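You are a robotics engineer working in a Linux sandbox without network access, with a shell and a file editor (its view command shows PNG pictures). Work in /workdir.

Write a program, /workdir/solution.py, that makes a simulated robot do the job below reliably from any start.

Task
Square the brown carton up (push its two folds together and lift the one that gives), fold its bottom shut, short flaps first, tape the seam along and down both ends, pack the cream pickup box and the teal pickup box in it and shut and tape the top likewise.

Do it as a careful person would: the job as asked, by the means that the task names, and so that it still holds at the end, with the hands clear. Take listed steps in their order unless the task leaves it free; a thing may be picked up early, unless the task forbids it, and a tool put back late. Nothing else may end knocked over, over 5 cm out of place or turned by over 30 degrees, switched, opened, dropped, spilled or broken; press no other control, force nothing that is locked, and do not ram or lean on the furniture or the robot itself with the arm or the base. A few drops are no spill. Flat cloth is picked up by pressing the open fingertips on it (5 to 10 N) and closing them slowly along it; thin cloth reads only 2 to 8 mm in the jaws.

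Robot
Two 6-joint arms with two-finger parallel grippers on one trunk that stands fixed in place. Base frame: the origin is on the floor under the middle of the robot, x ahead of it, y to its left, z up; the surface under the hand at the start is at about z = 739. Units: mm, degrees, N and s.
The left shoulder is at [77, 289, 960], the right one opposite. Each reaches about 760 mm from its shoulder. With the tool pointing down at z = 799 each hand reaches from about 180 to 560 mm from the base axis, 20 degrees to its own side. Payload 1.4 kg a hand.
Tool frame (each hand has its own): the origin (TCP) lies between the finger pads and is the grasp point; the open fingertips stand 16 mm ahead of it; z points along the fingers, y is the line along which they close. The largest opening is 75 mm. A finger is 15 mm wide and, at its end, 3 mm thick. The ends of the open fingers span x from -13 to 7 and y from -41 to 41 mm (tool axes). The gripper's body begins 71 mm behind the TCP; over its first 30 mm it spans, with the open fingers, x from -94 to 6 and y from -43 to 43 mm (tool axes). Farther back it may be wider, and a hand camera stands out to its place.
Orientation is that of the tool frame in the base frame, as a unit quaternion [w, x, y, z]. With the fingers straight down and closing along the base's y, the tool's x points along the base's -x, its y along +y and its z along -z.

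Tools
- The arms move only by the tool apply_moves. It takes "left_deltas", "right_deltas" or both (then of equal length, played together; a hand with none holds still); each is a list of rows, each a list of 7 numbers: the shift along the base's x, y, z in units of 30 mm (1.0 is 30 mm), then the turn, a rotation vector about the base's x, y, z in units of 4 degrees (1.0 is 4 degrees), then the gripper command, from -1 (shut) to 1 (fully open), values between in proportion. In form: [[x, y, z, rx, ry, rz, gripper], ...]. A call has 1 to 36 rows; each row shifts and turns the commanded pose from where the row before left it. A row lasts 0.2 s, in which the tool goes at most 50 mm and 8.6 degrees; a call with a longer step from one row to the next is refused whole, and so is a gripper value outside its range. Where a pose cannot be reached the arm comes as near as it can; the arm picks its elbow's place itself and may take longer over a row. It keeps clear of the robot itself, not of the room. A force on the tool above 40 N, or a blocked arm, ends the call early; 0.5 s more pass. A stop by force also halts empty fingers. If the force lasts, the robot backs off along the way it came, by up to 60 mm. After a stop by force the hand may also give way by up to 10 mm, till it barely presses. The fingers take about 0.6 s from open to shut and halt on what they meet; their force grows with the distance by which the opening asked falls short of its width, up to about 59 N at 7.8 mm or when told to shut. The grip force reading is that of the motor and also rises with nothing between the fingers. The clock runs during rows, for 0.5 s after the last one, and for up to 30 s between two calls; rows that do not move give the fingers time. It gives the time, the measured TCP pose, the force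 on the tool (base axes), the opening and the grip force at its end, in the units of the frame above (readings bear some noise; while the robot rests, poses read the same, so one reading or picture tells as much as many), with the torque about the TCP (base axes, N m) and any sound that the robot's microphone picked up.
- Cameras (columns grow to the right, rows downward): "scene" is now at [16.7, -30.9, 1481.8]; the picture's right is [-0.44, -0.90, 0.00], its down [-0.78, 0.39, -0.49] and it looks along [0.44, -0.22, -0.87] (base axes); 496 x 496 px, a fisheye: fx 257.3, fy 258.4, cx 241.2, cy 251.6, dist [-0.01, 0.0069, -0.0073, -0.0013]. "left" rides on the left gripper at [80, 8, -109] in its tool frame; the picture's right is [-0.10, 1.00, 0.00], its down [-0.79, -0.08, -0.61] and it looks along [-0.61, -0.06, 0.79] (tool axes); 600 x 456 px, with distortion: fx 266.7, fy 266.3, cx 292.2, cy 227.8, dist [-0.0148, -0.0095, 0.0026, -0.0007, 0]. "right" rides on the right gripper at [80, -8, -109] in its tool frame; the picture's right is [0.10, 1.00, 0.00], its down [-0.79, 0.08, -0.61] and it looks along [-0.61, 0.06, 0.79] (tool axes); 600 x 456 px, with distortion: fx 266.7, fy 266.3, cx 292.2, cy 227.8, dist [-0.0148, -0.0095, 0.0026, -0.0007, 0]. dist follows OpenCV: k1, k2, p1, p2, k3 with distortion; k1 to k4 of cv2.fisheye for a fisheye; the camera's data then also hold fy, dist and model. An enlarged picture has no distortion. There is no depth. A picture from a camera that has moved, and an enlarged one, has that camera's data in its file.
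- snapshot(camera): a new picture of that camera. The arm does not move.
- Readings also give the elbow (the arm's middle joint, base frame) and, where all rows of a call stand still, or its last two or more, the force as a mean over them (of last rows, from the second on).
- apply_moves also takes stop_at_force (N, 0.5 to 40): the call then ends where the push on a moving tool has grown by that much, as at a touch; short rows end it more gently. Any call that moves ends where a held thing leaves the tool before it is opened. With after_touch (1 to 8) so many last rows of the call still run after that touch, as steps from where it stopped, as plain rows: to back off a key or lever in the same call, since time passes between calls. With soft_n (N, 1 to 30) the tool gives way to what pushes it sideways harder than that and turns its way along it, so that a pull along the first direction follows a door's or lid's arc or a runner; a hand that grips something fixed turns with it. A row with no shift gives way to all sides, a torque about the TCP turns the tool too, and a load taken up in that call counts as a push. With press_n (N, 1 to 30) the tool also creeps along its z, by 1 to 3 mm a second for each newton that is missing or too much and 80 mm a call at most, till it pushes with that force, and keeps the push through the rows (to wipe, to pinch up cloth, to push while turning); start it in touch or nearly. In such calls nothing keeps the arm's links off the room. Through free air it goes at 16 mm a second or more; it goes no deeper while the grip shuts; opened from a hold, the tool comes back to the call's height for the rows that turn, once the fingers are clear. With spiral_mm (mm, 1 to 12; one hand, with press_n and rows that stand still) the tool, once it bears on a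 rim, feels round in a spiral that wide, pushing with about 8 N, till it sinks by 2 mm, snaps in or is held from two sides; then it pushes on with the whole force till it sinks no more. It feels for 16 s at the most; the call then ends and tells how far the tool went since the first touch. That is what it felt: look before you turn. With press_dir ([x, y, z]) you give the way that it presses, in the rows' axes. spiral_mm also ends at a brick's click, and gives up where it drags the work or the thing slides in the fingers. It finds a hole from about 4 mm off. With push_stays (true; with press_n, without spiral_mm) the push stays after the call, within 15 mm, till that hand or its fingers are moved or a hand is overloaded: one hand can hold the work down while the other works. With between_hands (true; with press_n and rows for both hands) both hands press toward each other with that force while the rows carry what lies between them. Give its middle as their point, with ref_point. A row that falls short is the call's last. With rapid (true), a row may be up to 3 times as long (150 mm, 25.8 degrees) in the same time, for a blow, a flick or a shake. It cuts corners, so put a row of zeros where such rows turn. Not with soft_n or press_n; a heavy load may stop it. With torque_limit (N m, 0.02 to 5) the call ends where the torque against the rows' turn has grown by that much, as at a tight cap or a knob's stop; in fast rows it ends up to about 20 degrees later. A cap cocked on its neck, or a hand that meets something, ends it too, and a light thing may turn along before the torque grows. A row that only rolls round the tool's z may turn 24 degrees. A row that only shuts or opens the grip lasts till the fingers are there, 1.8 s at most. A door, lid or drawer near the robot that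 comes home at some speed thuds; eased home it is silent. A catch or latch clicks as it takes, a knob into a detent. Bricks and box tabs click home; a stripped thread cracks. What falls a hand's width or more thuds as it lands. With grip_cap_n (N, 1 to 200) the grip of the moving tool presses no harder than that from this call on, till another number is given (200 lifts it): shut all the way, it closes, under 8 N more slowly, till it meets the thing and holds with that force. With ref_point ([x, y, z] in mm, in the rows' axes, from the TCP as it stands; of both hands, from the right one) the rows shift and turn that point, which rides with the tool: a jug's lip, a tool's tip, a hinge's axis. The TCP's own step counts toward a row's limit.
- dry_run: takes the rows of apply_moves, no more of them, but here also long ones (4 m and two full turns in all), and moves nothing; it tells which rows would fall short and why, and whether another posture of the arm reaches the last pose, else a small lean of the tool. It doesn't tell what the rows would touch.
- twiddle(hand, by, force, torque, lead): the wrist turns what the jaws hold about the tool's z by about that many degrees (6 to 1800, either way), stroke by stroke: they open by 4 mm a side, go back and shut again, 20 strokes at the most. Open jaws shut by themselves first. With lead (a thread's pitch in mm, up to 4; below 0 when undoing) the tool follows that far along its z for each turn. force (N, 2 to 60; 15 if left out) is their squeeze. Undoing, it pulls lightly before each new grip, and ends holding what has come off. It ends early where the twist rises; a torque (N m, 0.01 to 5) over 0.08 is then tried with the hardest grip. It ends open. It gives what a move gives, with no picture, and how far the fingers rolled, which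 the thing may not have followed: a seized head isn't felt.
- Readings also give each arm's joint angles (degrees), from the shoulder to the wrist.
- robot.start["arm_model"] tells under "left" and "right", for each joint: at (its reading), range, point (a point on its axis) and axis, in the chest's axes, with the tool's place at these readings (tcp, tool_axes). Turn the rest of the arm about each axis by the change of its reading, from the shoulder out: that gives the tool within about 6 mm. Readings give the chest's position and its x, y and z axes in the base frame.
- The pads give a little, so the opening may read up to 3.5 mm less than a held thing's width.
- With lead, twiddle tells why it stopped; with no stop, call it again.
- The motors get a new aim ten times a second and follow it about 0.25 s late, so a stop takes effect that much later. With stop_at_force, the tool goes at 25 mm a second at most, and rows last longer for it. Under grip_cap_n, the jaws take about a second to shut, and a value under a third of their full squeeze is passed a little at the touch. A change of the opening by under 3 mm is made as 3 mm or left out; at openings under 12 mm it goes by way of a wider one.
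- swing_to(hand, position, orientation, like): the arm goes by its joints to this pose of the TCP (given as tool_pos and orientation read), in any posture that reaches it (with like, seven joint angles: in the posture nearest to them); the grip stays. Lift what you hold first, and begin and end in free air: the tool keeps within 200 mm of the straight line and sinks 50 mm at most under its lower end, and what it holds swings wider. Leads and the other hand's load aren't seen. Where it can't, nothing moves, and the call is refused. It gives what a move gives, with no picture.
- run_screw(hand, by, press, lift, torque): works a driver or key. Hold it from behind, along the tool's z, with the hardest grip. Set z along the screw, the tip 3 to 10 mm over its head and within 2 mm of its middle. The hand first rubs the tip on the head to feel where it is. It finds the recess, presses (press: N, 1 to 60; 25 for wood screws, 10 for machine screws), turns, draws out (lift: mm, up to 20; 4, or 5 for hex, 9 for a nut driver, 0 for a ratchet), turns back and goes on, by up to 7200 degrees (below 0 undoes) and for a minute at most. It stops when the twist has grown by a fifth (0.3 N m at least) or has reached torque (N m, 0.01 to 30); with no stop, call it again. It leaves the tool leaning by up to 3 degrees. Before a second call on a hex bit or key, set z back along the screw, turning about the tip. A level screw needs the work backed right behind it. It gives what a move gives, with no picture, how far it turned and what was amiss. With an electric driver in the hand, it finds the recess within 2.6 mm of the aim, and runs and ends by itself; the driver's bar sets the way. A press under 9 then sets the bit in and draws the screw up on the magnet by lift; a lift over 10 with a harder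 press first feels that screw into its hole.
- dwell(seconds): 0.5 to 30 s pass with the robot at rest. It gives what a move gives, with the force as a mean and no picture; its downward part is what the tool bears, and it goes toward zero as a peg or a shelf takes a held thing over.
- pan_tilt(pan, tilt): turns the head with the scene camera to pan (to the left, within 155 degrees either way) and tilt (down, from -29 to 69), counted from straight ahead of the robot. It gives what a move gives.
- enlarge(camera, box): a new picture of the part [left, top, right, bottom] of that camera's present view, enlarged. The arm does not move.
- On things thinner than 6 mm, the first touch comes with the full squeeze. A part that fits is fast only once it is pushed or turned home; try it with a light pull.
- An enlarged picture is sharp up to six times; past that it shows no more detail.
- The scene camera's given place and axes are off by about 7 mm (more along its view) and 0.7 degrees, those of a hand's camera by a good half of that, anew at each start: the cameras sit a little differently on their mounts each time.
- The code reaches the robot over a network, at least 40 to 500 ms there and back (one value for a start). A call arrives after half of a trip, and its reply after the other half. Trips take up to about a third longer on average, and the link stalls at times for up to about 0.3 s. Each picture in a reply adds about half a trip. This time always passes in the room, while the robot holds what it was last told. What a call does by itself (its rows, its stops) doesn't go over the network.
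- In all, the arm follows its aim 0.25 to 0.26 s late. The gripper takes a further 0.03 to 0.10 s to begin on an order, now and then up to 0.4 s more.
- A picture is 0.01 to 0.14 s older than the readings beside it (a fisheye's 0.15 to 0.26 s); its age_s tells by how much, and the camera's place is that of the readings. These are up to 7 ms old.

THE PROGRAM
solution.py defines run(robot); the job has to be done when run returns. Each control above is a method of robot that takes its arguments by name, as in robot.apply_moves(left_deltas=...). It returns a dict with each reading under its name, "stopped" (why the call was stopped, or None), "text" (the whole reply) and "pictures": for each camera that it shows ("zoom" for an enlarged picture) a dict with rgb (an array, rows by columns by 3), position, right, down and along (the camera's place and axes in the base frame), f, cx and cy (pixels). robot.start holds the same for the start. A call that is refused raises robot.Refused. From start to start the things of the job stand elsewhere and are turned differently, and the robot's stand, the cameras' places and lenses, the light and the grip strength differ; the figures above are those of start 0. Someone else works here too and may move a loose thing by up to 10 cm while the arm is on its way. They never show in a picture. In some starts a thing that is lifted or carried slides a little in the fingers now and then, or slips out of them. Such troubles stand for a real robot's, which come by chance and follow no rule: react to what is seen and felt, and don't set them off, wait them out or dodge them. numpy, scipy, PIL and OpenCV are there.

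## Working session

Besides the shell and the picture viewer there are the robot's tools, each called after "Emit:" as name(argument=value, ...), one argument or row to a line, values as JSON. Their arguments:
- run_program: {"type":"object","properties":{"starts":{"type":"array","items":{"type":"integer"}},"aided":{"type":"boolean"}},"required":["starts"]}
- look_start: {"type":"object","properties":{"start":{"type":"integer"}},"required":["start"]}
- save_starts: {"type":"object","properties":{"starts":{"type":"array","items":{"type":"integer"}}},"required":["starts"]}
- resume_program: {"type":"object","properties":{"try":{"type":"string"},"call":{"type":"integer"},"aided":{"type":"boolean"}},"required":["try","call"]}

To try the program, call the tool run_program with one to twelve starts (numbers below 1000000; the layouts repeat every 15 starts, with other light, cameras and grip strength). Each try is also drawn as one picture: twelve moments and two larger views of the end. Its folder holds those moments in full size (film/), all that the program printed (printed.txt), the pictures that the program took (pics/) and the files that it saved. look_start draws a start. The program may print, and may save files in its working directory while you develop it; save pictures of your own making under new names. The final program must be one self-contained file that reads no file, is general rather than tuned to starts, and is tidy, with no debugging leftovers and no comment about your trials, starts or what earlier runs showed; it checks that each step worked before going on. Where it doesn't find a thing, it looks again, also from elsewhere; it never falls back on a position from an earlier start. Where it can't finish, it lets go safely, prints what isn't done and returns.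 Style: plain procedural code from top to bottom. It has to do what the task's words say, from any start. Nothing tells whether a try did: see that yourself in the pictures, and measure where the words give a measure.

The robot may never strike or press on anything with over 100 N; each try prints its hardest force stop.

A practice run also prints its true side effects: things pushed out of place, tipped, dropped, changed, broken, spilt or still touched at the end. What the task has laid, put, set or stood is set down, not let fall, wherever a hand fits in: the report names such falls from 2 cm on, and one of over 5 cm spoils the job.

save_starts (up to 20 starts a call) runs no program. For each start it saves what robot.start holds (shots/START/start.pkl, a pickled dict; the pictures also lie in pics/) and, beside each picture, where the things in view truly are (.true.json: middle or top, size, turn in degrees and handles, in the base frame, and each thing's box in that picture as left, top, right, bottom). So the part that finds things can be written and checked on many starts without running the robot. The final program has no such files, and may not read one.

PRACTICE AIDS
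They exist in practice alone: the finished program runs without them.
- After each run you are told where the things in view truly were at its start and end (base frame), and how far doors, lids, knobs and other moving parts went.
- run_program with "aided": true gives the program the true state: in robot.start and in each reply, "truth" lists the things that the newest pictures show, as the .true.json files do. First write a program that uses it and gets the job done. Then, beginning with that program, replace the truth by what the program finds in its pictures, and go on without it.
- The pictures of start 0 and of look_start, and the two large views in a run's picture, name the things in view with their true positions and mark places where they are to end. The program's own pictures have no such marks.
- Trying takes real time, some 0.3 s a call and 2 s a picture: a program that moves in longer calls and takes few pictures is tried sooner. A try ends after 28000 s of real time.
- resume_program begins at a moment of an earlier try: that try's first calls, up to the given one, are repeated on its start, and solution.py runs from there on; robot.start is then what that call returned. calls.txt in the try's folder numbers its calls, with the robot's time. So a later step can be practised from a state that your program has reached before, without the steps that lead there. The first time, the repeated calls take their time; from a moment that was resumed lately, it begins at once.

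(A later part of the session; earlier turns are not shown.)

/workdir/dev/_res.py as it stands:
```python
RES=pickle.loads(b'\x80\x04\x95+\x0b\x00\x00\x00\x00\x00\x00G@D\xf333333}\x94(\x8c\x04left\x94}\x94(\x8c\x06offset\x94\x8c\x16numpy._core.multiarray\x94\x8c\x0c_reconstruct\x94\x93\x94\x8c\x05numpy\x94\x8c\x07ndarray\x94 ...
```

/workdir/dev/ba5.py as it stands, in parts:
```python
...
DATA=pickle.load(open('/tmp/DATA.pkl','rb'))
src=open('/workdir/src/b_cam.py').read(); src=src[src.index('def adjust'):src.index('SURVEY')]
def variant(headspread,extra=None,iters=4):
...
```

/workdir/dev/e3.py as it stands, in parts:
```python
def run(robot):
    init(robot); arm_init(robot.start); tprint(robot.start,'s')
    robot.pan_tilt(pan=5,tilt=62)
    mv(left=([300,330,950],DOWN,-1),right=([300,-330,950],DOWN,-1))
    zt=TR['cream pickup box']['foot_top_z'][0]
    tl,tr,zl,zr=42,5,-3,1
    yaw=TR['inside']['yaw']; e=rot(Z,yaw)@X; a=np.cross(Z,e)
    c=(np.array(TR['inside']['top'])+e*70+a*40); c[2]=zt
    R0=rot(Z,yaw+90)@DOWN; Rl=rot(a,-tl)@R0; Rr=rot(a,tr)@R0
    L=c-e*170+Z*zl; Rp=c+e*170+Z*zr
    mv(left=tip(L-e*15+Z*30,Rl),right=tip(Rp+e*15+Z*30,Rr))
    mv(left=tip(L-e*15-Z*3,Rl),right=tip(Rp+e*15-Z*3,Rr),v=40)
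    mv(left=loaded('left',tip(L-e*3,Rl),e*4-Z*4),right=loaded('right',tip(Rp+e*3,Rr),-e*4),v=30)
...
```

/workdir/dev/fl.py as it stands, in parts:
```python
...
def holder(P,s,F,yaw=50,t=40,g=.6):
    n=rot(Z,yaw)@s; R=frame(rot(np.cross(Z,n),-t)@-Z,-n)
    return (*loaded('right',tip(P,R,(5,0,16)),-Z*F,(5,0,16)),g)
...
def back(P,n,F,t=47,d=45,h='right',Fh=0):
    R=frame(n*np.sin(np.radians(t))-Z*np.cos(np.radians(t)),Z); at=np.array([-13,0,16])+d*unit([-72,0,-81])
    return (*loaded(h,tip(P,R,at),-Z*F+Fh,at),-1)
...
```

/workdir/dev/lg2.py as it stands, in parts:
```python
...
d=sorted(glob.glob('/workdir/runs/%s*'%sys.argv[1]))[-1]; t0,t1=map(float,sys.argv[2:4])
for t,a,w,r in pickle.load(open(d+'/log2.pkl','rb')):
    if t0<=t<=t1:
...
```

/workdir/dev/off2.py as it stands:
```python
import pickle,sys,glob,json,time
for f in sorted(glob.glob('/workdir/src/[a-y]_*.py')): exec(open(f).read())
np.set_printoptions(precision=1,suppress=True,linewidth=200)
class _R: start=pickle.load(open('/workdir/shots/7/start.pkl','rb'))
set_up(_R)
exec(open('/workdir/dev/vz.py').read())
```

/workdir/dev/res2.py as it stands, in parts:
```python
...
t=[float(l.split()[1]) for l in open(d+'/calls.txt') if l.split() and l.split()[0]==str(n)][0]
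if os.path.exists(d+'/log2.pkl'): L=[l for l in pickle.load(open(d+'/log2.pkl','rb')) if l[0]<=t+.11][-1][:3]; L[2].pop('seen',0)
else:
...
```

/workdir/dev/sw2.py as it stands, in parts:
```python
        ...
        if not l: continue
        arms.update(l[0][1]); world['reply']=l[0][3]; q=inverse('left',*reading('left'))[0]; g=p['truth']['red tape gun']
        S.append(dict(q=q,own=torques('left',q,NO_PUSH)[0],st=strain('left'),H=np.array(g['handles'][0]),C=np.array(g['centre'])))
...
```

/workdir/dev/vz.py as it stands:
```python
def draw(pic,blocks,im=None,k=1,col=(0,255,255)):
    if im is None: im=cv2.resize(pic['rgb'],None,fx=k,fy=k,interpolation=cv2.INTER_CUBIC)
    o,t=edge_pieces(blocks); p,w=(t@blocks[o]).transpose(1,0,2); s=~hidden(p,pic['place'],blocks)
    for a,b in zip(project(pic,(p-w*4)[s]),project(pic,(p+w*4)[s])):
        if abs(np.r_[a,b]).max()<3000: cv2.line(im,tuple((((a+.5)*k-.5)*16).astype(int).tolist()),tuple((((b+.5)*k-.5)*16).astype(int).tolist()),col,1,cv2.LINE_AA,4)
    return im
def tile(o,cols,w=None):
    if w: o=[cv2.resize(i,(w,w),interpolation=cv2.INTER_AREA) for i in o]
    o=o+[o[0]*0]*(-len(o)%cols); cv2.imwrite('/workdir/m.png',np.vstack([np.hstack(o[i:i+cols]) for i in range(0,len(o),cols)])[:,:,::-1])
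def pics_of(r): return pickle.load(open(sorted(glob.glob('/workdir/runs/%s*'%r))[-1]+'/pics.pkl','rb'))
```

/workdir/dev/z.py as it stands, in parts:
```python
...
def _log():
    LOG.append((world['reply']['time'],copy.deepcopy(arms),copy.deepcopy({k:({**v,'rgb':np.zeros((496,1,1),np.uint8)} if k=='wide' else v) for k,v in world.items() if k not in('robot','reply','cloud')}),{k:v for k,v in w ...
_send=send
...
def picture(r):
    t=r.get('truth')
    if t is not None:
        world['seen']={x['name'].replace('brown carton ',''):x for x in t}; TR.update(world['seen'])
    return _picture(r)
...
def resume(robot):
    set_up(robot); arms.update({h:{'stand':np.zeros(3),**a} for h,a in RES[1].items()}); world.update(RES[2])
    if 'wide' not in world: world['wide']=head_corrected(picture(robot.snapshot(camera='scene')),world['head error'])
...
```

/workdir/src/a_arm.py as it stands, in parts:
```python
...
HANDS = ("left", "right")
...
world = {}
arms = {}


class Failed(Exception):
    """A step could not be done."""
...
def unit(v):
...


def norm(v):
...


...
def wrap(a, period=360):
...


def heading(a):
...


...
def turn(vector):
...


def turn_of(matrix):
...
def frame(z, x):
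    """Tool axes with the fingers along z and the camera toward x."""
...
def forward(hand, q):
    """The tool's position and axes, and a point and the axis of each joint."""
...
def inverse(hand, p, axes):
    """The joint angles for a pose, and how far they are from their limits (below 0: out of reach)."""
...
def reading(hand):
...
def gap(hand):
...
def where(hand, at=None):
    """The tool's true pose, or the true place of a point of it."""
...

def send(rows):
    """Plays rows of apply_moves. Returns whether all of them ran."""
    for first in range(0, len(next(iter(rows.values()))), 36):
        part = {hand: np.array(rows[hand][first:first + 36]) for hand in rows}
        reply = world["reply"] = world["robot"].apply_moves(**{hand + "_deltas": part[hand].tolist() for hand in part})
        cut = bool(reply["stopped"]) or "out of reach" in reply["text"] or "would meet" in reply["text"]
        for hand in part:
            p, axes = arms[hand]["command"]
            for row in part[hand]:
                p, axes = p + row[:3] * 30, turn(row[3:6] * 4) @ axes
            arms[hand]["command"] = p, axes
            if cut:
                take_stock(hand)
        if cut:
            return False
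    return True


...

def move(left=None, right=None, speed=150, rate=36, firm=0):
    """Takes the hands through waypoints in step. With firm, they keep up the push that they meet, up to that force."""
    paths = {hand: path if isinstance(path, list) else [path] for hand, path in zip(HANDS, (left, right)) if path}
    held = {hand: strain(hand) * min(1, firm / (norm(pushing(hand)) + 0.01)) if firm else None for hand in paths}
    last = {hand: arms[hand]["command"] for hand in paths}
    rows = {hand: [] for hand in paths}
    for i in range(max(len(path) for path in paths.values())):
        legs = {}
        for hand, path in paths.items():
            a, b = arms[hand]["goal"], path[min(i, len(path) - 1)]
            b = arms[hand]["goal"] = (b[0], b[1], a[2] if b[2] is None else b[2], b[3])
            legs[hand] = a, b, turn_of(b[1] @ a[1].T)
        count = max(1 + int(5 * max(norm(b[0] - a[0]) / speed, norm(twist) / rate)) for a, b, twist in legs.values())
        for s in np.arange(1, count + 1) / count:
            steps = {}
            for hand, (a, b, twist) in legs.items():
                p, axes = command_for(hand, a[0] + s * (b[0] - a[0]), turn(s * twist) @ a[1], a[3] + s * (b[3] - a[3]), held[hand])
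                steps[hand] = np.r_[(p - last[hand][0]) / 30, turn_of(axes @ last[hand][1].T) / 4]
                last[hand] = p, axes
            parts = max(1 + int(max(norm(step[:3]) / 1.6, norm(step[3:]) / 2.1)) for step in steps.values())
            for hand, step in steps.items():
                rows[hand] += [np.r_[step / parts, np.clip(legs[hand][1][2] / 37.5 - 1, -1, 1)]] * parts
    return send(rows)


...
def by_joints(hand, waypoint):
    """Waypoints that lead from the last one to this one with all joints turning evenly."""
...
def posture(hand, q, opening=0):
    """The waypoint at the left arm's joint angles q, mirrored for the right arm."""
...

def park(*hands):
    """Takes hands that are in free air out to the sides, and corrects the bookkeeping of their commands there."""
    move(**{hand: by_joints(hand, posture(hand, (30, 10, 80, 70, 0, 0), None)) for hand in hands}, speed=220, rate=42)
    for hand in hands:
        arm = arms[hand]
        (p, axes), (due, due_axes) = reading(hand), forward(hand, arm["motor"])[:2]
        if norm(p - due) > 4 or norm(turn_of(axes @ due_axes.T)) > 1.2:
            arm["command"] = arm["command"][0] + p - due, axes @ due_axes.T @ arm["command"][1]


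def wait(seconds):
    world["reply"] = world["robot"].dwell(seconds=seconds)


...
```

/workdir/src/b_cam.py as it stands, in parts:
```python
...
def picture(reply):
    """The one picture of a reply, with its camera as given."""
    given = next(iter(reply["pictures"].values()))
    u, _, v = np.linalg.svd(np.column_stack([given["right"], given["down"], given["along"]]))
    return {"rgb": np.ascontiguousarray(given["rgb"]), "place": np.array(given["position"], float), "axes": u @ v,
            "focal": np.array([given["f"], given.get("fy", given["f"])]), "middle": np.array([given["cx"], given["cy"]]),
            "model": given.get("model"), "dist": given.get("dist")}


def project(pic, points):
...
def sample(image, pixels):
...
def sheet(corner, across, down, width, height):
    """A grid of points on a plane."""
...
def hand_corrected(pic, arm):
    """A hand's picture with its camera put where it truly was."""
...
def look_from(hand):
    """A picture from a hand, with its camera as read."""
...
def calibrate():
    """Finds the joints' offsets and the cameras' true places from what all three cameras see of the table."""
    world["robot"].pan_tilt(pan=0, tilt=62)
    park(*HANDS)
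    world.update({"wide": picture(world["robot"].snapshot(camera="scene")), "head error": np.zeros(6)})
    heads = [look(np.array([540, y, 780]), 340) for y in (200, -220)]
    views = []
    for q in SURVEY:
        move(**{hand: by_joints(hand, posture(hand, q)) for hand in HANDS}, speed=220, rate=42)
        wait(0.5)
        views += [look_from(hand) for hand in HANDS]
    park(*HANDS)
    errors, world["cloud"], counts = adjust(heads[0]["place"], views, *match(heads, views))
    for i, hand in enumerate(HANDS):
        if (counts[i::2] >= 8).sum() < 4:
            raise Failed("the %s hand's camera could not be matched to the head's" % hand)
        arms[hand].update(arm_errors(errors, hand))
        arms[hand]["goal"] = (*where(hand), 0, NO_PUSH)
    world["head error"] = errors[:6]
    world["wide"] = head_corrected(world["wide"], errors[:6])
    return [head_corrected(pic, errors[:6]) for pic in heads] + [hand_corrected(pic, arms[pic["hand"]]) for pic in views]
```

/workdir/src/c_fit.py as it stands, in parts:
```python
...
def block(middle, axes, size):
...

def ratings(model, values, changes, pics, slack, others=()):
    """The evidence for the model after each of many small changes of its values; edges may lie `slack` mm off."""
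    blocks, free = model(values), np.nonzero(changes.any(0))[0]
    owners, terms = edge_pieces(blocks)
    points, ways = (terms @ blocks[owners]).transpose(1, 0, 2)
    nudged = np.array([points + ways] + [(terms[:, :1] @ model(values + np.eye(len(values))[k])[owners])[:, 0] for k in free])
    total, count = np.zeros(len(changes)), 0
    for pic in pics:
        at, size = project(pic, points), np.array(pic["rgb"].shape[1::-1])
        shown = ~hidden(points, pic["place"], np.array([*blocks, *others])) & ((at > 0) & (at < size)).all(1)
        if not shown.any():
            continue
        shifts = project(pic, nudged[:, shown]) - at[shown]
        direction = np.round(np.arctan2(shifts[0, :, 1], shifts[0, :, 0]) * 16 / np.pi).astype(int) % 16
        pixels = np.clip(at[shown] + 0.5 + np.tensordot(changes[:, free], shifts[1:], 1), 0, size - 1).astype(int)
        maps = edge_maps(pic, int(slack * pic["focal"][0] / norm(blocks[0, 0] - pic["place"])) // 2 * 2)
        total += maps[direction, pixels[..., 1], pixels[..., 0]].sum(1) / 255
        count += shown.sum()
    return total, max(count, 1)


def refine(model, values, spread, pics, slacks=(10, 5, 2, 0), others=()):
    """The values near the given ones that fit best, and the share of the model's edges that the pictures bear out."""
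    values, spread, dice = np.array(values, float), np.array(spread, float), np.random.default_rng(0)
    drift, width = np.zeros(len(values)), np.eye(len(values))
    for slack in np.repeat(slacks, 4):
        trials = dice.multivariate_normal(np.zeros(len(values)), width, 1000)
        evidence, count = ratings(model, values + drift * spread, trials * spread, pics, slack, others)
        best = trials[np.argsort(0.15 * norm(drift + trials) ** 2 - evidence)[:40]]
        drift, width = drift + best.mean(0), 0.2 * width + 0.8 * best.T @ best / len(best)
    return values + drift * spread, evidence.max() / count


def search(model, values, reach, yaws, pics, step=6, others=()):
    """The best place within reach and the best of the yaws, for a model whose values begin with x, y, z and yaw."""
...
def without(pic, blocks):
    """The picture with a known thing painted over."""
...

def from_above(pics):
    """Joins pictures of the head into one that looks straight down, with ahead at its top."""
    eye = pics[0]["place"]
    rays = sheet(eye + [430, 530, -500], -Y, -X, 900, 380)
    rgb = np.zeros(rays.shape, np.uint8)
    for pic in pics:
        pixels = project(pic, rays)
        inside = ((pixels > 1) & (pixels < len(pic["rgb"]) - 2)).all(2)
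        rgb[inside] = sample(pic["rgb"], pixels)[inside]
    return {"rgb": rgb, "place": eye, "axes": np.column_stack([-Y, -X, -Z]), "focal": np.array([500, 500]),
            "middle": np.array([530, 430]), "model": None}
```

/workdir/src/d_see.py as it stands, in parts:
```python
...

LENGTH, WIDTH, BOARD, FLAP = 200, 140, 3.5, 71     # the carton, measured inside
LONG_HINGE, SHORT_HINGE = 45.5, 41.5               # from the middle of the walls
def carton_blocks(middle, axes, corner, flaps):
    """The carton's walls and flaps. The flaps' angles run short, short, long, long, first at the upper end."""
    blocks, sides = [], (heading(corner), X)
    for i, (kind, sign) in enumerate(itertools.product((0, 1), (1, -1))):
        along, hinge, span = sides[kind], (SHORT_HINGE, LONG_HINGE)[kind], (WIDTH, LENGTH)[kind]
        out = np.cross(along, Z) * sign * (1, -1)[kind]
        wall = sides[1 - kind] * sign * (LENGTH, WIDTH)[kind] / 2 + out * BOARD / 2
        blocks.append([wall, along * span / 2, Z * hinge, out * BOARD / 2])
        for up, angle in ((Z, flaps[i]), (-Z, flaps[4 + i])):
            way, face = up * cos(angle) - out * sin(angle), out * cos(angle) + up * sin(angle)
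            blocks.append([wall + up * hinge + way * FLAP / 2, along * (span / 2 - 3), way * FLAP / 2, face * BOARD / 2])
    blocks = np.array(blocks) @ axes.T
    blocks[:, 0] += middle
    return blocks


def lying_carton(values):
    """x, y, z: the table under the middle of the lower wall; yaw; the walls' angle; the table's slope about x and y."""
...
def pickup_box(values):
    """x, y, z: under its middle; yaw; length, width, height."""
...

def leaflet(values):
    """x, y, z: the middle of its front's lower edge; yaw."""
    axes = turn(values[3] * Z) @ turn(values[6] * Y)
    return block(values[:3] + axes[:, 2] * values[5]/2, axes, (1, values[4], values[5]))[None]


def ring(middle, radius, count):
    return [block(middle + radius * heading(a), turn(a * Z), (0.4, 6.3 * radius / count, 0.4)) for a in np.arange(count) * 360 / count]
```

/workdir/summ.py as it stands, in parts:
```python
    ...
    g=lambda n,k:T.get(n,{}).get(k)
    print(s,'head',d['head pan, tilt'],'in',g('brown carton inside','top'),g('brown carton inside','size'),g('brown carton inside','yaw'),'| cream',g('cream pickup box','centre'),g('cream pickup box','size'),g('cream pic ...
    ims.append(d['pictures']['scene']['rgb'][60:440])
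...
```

View /workdir/m.png

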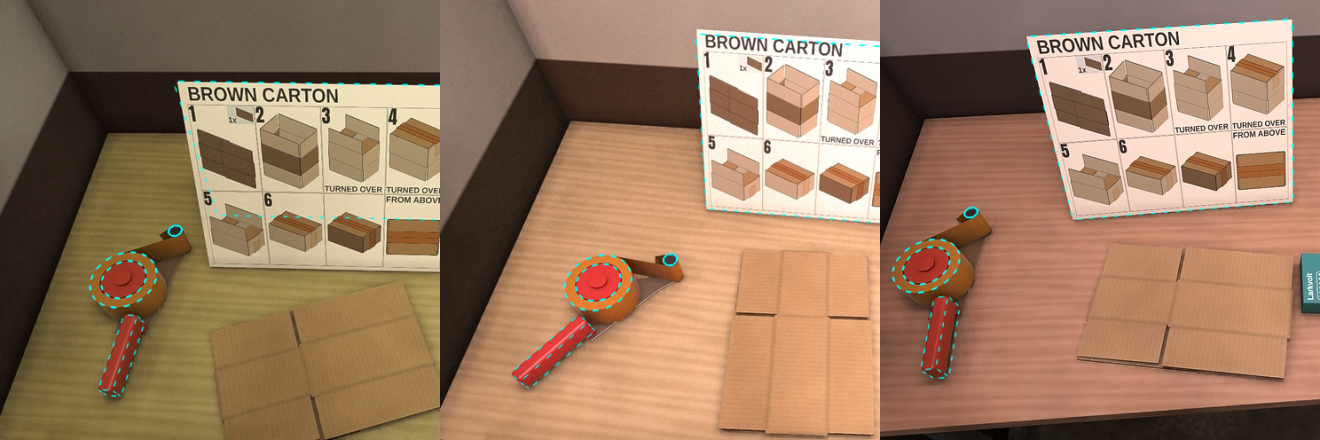

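```bash
cd /workdir
python3 - <<'E'
s=open('src/c_fit.py').read()
s=s[:s.index('def from_above')]+'''def from_above(at, radius):
    """A picture from the head of what lies within a radius of a place, turned as if it looked straight down."""
    pic, step = look(at, 1.1 * radius), radius / 280
    corner = np.asarray(at, float) + [radius, radius, 0]
    rgb = sample(pic["rgb"], np.clip(project(pic, sheet(corner, -Y * step, -X * step, 560, 560)), 0, len(pic["rgb"]) - 1))
    ahead, left, up = (corner - pic["place"]) / step
    return {**pic, "rgb": rgb, "axes": np.column_stack([-Y, -X, -Z]), "focal": np.array([-up, -up]), "middle": np.array([left, ahead])}


'''
open('src/c_fit.py','w').write(s)
s=open('src/d_see.py').read()
s=s[:s.index('def leaflet')]+'''def leaflet(values):
    """x, y, z: the middle of its front's lower edge; yaw; how far it leans back."""
    axes = turn(values[3] * Z) @ turn(values[4] * Y)
    return block(values[:3] + axes[:, 2] * 152, axes, (1, 423, 304))[None]


def ring(middle, radius, count):
    return [block(middle + radius * heading(a), turn(a * Z), (0.4, 6.3 * radius / count, 0.4)) for a in np.arange(count) * 360 / count]


# The gun's frame lies in the middle of its handle: x toward the roller, y toward the roll, z up as it lies on its side.
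ROLLER, HUB, GUN_HEIGHT, GUN_WEIGHT, GUN_MASS_AT = np.array([233, -33, 0]), np.array([127, 27, 0]), 29, 5.1, np.array([100, 15, -3])
GUN = np.array([block([1.5, 0, 0], np.eye(3), (129, 22, 30)), *ring(HUB + 25 * Z, 37, 12), *ring(HUB + 25 * Z, 53.5, 16),
                *ring(ROLLER + 24 * Z, 11, 8)])


def placed(blocks, middle, axes):
    return blocks @ axes.T + np.outer([1, 0, 0, 0], middle)


def lying_gun(values):
    """x, y, z: the table under the middle of its handle; yaw."""
    return placed(GUN, values[:3] + Z * GUN_HEIGHT, turn(values[3] * Z))


def arm_blocks():
    """Rough blocks round the arms, for telling what they hide."""
    blocks = []
    for hand in HANDS:
        p, axes = where(hand)
        parts = [block([-44, 0, -86], np.eye(3), (100, 90, 36)), block([-44, 0, -150], np.eye(3), (64, 64, 100))]
        parts += [block([x, side * (gap(hand) + y) / 2, z], np.eye(3), (length, y, 42))
                  for side in (-1, 1) for x, y, z, length in ((-14, 12, -5, 42), (-35, 26, -47, 76))]
        blocks += list(placed(np.array(parts), p, axes))
        joints = forward(hand, inverse(hand, p, axes)[0])[2]
        blocks += [block((a + b) / 2, frame(b - a, unit([1, 2, 3])), (70, 70, norm(b - a) + 50)) for a, b in zip(joints[1:3], joints[2:4])]
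    return blocks


# ---------------------------------------------------------------- finding them

def on_table(x, y):
    at, normal = world["table"]
    return np.array([x, y, at[2] - ([x, y] - at[:2]) @ normal[:2]])


def colours(pic, points):
    return np.log(sample(pic["rgb"], project(pic, points)) + 15.0)


def right_way_round(values, pic):
    """The flat carton as given or turned end for end, whichever has its slits where the picture is dark."""
    def lightness(option):
        along, across = heading(option[3]), heading(option[3] + 90)
        slits = [sheet(option[:3] + along * 30 + across * side * 52 + Z * 10, along, across * side, 21, 55) for side in (-1, 1)]
        return sum(profile.min() - np.median(profile) for profile in (colours(pic, slit).mean((0, 2)) for slit in slits))

    return min(values, np.r_[values[:3] + WIDTH * heading(values[3]), wrap(values[3] + 180), values[4:]], key=lightness)


def box_colour(values, pic):
    along, across = heading(values[3]), heading(values[3] + 90)
    top = np.median(colours(pic, sheet(values[:3] - along * 42 - across * 20 + Z * values[6], along, across, 84, 40)), (0, 1))
    round_it = np.median(colours(pic, values[:3] + np.array([[85 * heading(a) for a in range(0, 360, 5)]])), (0, 1))
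    red, _, blue = top - round_it
    return "teal" if blue - red > 0.55 and red < 0 else "cream" if blue > 0.12 and red > -0.05 else None


def survey(views):
    """Finds the leaflet, the flat carton and with it the table's top, the tape gun and the two boxes."""
    level = np.percentile(world["cloud"][:, 2], 10)
    stand = search(leaflet, np.array([620, 50, level, 0, 30]), 220, range(-24, 25, 4), [from_above([850, 50, level], 520)], 8)[1]
    stand = refine(leaflet, stand, [10, 10, 10, 3, 2], views[:2] + views[12:18])[0]
    pic = without(from_above([420, 60, stand[2]], 400), leaflet(stand))
    flat = search(lying_carton, np.array([400, 100, stand[2], 0, 2, 0, 0]), 240, range(-180, 180, 4), [pic], 8)[1]
    flat = right_way_round(refine(lying_carton, flat, [6, 6, 0, 3, 0, 0, 0], [pic])[0], pic)
    flat, share = refine(lying_carton, flat, [5, 5, 8, 2, 0, 0.5, 0.5], views)
    print("level",level,"leaflet",stand,"flat",flat,share)
    world["table"] = flat[:3] + heading(flat[3]) * WIDTH / 2, turn([*flat[5:], 0]) @ Z
    things.update(leaflet=stand, carton=flat)
    pic = without(without(from_above(on_table(420, 400), 360), leaflet(stand)), lying_carton(flat))
    gun = search(lying_gun, np.r_[on_table(380, 430), 0], 240, range(-180, 180, 4), [pic], 8)[1]
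    things["gun"],share = refine(lying_gun, gun, [6, 6, 0, 3], [pic])
    print("gun",things["gun"],share)
    pic = without(without(from_above(on_table(440, -170), 340), leaflet(stand)), lying_carton(flat))
    for _ in range(8):
        box = search(pickup_box, np.r_[on_table(440, -170), 0, 96, 52, 34.5], 260, range(-90, 90, 6), [pic], 5)[1]
        box,share = refine(pickup_box, box, [4, 4, 0, 3, 2, 1, 1], [pic], (5, 2, 0))
        print("box",box,share,box_colour(box,pic))
        things.setdefault(box_colour(box, pic), box)
        if "cream" in things and "teal" in things:
            return
        pic = without(pic, pickup_box(box))
    raise Failed("the two pickup boxes were not found")


'''
s=s.replace('''    blocks = np.array(blocks) @ axes.T
    blocks[:, 0] += middle
    return blocks
''','''    return placed(np.array(blocks), middle, axes)
''')
open('src/d_see.py','w').write(s)
s=open('src/a_arm.py').read().replace("arms = {}\n","arms = {}\nthings = {}\n"); open('src/a_arm.py','w').write(s)
E
cd dev; cat > sv.py <<'E'
exec(open('off2.py').read())
def look(at,radius):
    w=W['wide']; d=np.array(at,float)-w['place']; f=248*norm(d)/radius; R=frame(d,-Y)
    G=sheet(w['place']+R@[-248,-248,f],R[:,0],R[:,1],496,496); im=sample(w['rgb'],project(w,G))
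    for p in V[:2]:
        u=project(p,G); m=((u>1)&(u<494)).all(2); im[m]=sample(p['rgb'],u)[m]
    return dict(rgb=im,place=w['place'],axes=R,focal=np.array([f,f]),middle=np.array([248,248]),model=None)
for s in (7,0,1,2):
    V,A,W,TR,t0=pickle.load(open('/workdir/runs/050_start%d/cal.pkl'%s,'rb')); world.update(W); things.clear(); t=time.time(); survey(V); print(time.time()-t)
E
python3 sv.py
```

```text
level 764.5404607149038 leaflet [543.1  -9.9 731.6 -10.2  30.9] flat [324.8 147.9 730.1 -77.1   2.   -0.1   0.5] 0.24555440341658025
gun [314.9 488.2 729.  -29.4] 0.6123921568627451
box [ 360.7 -224.5  729.8  -57.9   95.7   52.    34.3] 0.7073347857661583 teal
box [ 239.5 -199.3  729.8  -35.3   96.8   52.2   35. ] 0.6830065359477123 cream
21.749744176864624
level 773.43092581671 leaflet [501.1  75.2 738.   -1.6  30.4] flat [288.5 137.3 739.4 -73.9   2.    0.8  -0.2] 0.26824848593871803
gun [314.8 385.8 744.6  -4.2] 0.5935665769575804
box [ 409.4 -275.   736.7    2.6   95.1   51.6   34.5] 0.7503267973856209 teal
box [ 261.9 -185.5  736.7    6.7   96.6   52.2   35.1] 0.6193464052287582 cream
21.117797136306763
level 772.401638279096 leaflet [638.6 -22.7 737.2  -5.8  29.3] flat [454.3  -1.1 740.2 177.6   2.    0.2   0.3] 0.24187790293422332
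gun [340.9 396.  741.5 -39.2] 0.6184544405997693
box [ 483.4 -296.5  739.4   63.2   96.1   51.7   32.6] 0.7871895424836601 teal
box [ 243.1 -254.5  739.4  -69.9   97.2   52.7   34.6] 0.5783006535947712 cream
21.280046463012695
level 775.5099049131508 leaflet [ 590.6 -188.8  763.1    4.2   27.6] flat [434.  170.6 743.5 -95.9   2.    0.    0.7] 0.23871754388707386
gun [354.1 494.7 744.3   8.7] 0.6189454160042396
box [ 464.3 -114.3  743.2   -1.    98.5   53.2   34.6] 0.8022222222222222 teal
box [ 409.6 -250.   743.2   -9.2   99.2   53.8   35.1] 0.6769934640522876 cream
21.219157218933105
```

```bash
cd /workdir; python3 - <<'E'
s=open('src/a_arm.py').read()
s=s.replace('''def send(rows):''','''def send(rows, **options):''').replace('''for hand in part})
''','''for hand in part}, **options)
''').replace("rate=36, firm=0):","rate=36, firm=0, **options):").replace("    return send(rows)","    return send(rows, **options)")
a=s.index('def park('); b=s.index('def wait(')
s=s[:a]+'''def fly(**goals):
    """Takes hands through free air to their goals, and there corrects the bookkeeping of their commands."""
    move(**{hand: by_joints(hand, goal) for hand, goal in goals.items()}, speed=220, rate=42)
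    for hand, goal in goals.items():
        arm = arms[hand]
        (p, axes), (due, due_axes) = reading(hand), forward(hand, arm["motor"])[:2]
        if norm(p - due) > 4 or norm(turn_of(axes @ due_axes.T)) > 1.2:
            arm["command"] = arm["command"][0] + p - due, axes @ due_axes.T @ arm["command"][1]


def park(*hands):
    fly(**{hand: posture(hand, (30, 10, 80, 70, 0, 0), None) for hand in hands})


'''+s[b:]
open('src/a_arm.py','w').write(s)
s=open('src/b_cam.py').read()
s=s.replace('''move(**{hand: by_joints(hand, posture(hand, q)) for hand in HANDS}, speed=220, rate=42)''','''fly(**{hand: posture(hand, q) for hand in HANDS})''')
open('src/b_cam.py','w').write(s)
z=open('dev/z.py').read().replace("def send(rows):\n    ok=_send(rows)","def send(rows,**k):\n    ok=_send(rows,**k)").replace("if k not in('pictures','truth')}))","if k not in('pictures','truth')},copy.deepcopy(things)))").replace("world.update(RES[2])","world.update(RES[2]); things.update(RES[4] if len(RES)>4 else {})")
open('dev/z.py','w').write(z)
z=open('dev/res2.py').read().replace("[-1][:3]; L[2]","[-1]; L[2]"); open('dev/res2.py','w').write(z)
z=open('dev/lg2.py').read().replace("for t,a,w,r in","for t,a,w,r,*_ in"); open('dev/lg2.py','w').write(z)
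s=open('src/c_fit.py').read()
s=s[:s.index('def from_above')]+'''def from_above(at, radius, hand=None):
    """A picture from the head or a hand of what lies within a radius of a place, turned as if it looked straight down."""
    pic = hand_corrected(look_from(hand), arms[hand]) if hand else look(at, 1.1 * radius)
    corner, step = np.asarray(at, float) + [radius, radius, 0], radius / 280
    pixels = np.clip(project(pic, sheet(corner, -Y * step, -X * step, 560, 560)), 0, np.array(pic["rgb"].shape[1::-1]) - 1)
    ahead, left, up = (corner - pic["place"]) / step
    return {"rgb": sample(pic["rgb"], pixels), "place": pic["place"], "axes": np.column_stack([-Y, -X, -Z]),
            "focal": np.array([-up, -up]), "middle": np.array([left, ahead]), "model": None}


'''
open('src/c_fit.py','w').write(s)
s=open('src/d_see.py').read()
s=s.replace('''    level = np.percentile(world["cloud"][:, 2], 10)
''','').replace('level, 0, 30]','TABLE, 0, 30]').replace('50, level]','50, TABLE]').replace('"level",level,','')
s=s.replace("LENGTH, WIDTH, BOARD","TABLE = 739                                        # roughly; it is measured in the survey\nLENGTH, WIDTH, BOARD",1)
open('src/d_see.py','w').write(s)
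E
cd dev; python3 sv.py | grep leaflet; python3 - <<'E'
exec(open('off2.py').read())
import re
for s in range(15):
    T={t['name'].replace('brown carton ',''):t for f in glob.glob('/workdir/shots/%d/pics/*.true.json'%s) for t in json.load(open(f))['things']}
    i=T.get('inside'); c=np.array(i['top'])+heading(i['yaw']+90)*40+heading(i['yaw'])*70 if i else None
    print(s,(c[:2].round(),i['yaw']) if i else None,[(T[k].get('handles',[T[k]['centre']])[0][:2],T[k]['yaw']) for k in('red tape gun','cream pickup box','teal pickup box') if k in T])
E
```

```text
leaflet [544.2  -9.4 730.8 -10.2  30.9] flat [324.9 147.7 730.3 -77.1   2.   -0.3   0.7] 0.2430437729322957
leaflet [501.1  75.2 738.   -1.6  30.4] flat [293.2 137.8 740.  -73.6   2.   -0.1   2. ] 0.26097253440052626
leaflet [635.8 -22.9 739.1  -5.6  30. ] flat [454.3  -1.1 740.2 177.6   2.    0.2   0.3] 0.24185454039771936
leaflet [636.1 128.1 743.6   5.7  30.9] flat [434.  170.6 743.5 -95.9   2.    0.1   0.8] 0.23828996282527878
0 (array([320.,  65.]), -74.0) [([268.0, -190.0], 6.0), ([415.0, -280.0], 2.0)]
1 (array([383.,  -2.]), 178.0) [([336.0, 395.0], -39.0), ([241.0, -256.0], 110.0), ([480.0, -298.0], 63.0)]
2 (array([436.,  98.]), -96.0) [([359.0, 493.0], 9.0), ([421.0, -252.0], -9.0), ([476.0, -116.0], 0.0)]
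3 (array([434.,  74.]), -139.0) [([252.0, 454.0], -17.0), ([492.0, -196.0], 138.0), ([496.0, -328.0], -53.0)]
4 (array([408., 115.]), -88.0) [([448.0, 395.0], -8.0), ([456.0, -176.0], 129.0), ([598.0, -245.0], 77.0)]
5 (array([477., 101.]), -86.0) [([449.0, 428.0], -6.0), ([444.0, -193.0], -173.0), ([463.0, -338.0], 180.0)]
6 (array([428., 105.]), -76.0) [([389.0, -229.0], -162.0), ([500.0, -225.0], 55.0)]
7 (array([354.,  82.]), -77.0) [([323.0, 488.0], -29.0), ([253.0, -195.0], -36.0), ([374.0, -220.0], -57.0)]
8 (array([433.,  -1.]), -67.0) [([427.0, 296.0], -10.0), ([472.0, -240.0], -120.0), ([336.0, -205.0], -79.0)]
9 (array([494.,  85.]), -93.0) [([354.0, 379.0], -9.0), ([405.0, -231.0], -155.0), ([553.0, -161.0], -46.0)]
10 (array([446., 176.]), -109.0) [([403.0, 555.0], -2.0), ([462.0, -88.0], -40.0), ([635.0, -79.0], -175.0)]
11 (array([413., 223.]), -88.0) [([332.0, 546.0], -8.0), ([391.0, -1.0], -2.0), ([495.0, -67.0], -79.0)]
12 (array([512.,  37.]), -7.0) [([425.0, 286.0], -1.0), ([455.0, -342.0], -180.0), ([573.0, -234.0], 100.0)]
13 (array([459.,  63.]), -88.0) [([313.0, 416.0], -18.0), ([262.0, -175.0], 126.0), ([430.0, -233.0], -36.0)]
14 (array([338., 115.]), -104.0) [([376.0, 532.0], -22.0), ([401.0, -122.0], 26.0), ([493.0, -18.0], 155.0)]
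```

```bash
cd /workdir; python3 - <<'E'
s=open('src/c_fit.py').read()
s=s.replace(", others=()","").replace(", others)",")").replace('np.array([*blocks, *others])','np.array([*blocks, *pic["arms"]])').replace('"model": None}','"model": None, "arms": pic["arms"]}')
a=s.index('    for slack in np.repeat(slacks'); b=s.index('    return values + drift')
s=s[:a]+'''    for slack, round_ in itertools.product(slacks, range(4)):
        trials = dice.multivariate_normal(np.zeros(len(values)), width, 1000) * np.resize([1, 1, 0.5, 2.5], (1000, 1))
        evidence, count = ratings(model, values + drift * spread, trials * spread, pics, slack)
        best = trials[np.argsort(0.15 * norm((drift + trials)[:, spread > 0]) ** 2 - evidence)[:30]]
        drift, width = drift + best.mean(0), 0.3 * width + 0.7 * best.T @ best / len(best)
'''.replace("slack, round_ in itertools.product(slacks, range(4))","slack in np.repeat(slacks, 4)")+s[b:]
open('src/c_fit.py','w').write(s)
s=open('src/b_cam.py').read()
s=s.replace('"dist": given.get("dist")}','"dist": given.get("dist"), "arms": arm_blocks()}')
open('src/b_cam.py','w').write(s)
s=open('dev/sv.py').read()
s=s[:s.index('for s in (7')].replace("model=None)","model=None,arms=[])")+'''def load(s):
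    global V,A,W,TR
    V,A,W,TR,t0=pickle.load(open(sorted(glob.glob('/workdir/runs/*_start%d/cal.pkl'%s))[-1],'rb'))[:5]; world.update(W); things.clear(); arms.update(A)
    if 'arms' not in V[0]:
        global where,gap
        w0,g0=where,gap; gap=lambda h:0
        for i,p in enumerate(V):
            if i<2: p['arms']=[]; continue
            def where(h):
                q=V[i//2*2+HANDS.index(h)]; a,b=forward(h,q['joints']+A[h]['offset']+q['flex'])[:2]; return a+A[h]['stand'],b
            p['arms']=arm_blocks()
        where,gap=w0,g0
'''
open('dev/sv.py','w').write(s)
E
cd dev; python3 - <<'E'
exec(open('sv.py').read())
rg=np.random.default_rng(1)
for s in (0,7):
    load(s); survey(V)
    for k in range(3):
        d=rg.normal(0,4,3); o=[]
        for n,m,sp in (('carton',lying_carton,[5,5,6,2,0,0,0]),('gun',lying_gun,[5,5,6,2]),('teal',pickup_box,[5,5,6,2,2,1,1]),('cream',pickup_box,[5,5,6,2,2,1,1])):
            v=things[n].copy(); v[:3]+=d
            if n=='carton': v[5:]=0
            u,sh=refine(m,v,sp,V); o+=[u[:3] if n!='teal' else u,round(sh,2)]
        print(*o)
E
```

```text
leaflet [501.2  75.2 737.8  -1.7  30.5] flat [288.5 137.1 738.8 -74.    2.    0.2   0.2] 0.3063665428471106
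gun [317.5 388.4 739.9  -4.3] 0.6218121235422274
box [ 409.2 -275.1  737.6    2.6   95.3   51.6   34.3] 0.7631082062454612 teal
box [ 261.7 -185.6  737.6    6.6   96.3   52.2   34.9] 0.6100653594771241 cream
[288.7 137.  738.6] 0.3 [319.8 389.7 735.7] 0.47 [ 409.  -274.9  737.6    2.5   94.8   50.9   34.3] 0.62 [ 261.5 -185.3  739.8] 0.5
[288.7 137.  738.6] 0.3 [319.7 389.6 735.8] 0.47 [ 409.  -274.9  738.     2.7   94.7   51.    34. ] 0.63 [ 261.8 -185.3  739.8] 0.51
[288.7 137.  738.6] 0.3 [319.8 389.7 735.7] 0.47 [ 409.  -274.9  738.     2.7   94.7   51.    34. ] 0.63 [ 261.6 -185.3  738.3] 0.51
leaflet [544.5  -9.2 730.4 -10.4  30.5] flat [322.2 147.9 731.7 -76.9   2.    0.9  -0.7] 0.32035114092963257
gun [308.9 480.6 737.6 -28.5] 0.5621529148572181
box [ 360.7 -224.6  729.1  -57.8   95.9   52.    34.4] 0.7175018155410312 teal
box [ 239.6 -199.4  729.1  -35.5   96.9   52.2   35. ] 0.6756862745098039 cream
[322.3 147.7 730. ] 0.31 [315.4 487.5 728. ] 0.5 [ 360.6 -224.3  732.   -57.2   95.9   51.7   32.3] 0.61 [ 238.8 -199.1  732.6] 0.57
[322.3 147.7 730. ] 0.31 [315.4 487.5 728. ] 0.5 [ 360.5 -224.3  731.7  -58.2   95.9   51.6   32.9] 0.6 [ 238.8 -199.1  732.6] 0.57
[322.3 147.7 730. ] 0.31 [315.4 487.5 728. ] 0.5 [ 360.6 -224.2  732.4  -57.4   96.6   51.6   32. ] 0.61 [ 238.8 -199.   732.6] 0.56
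```

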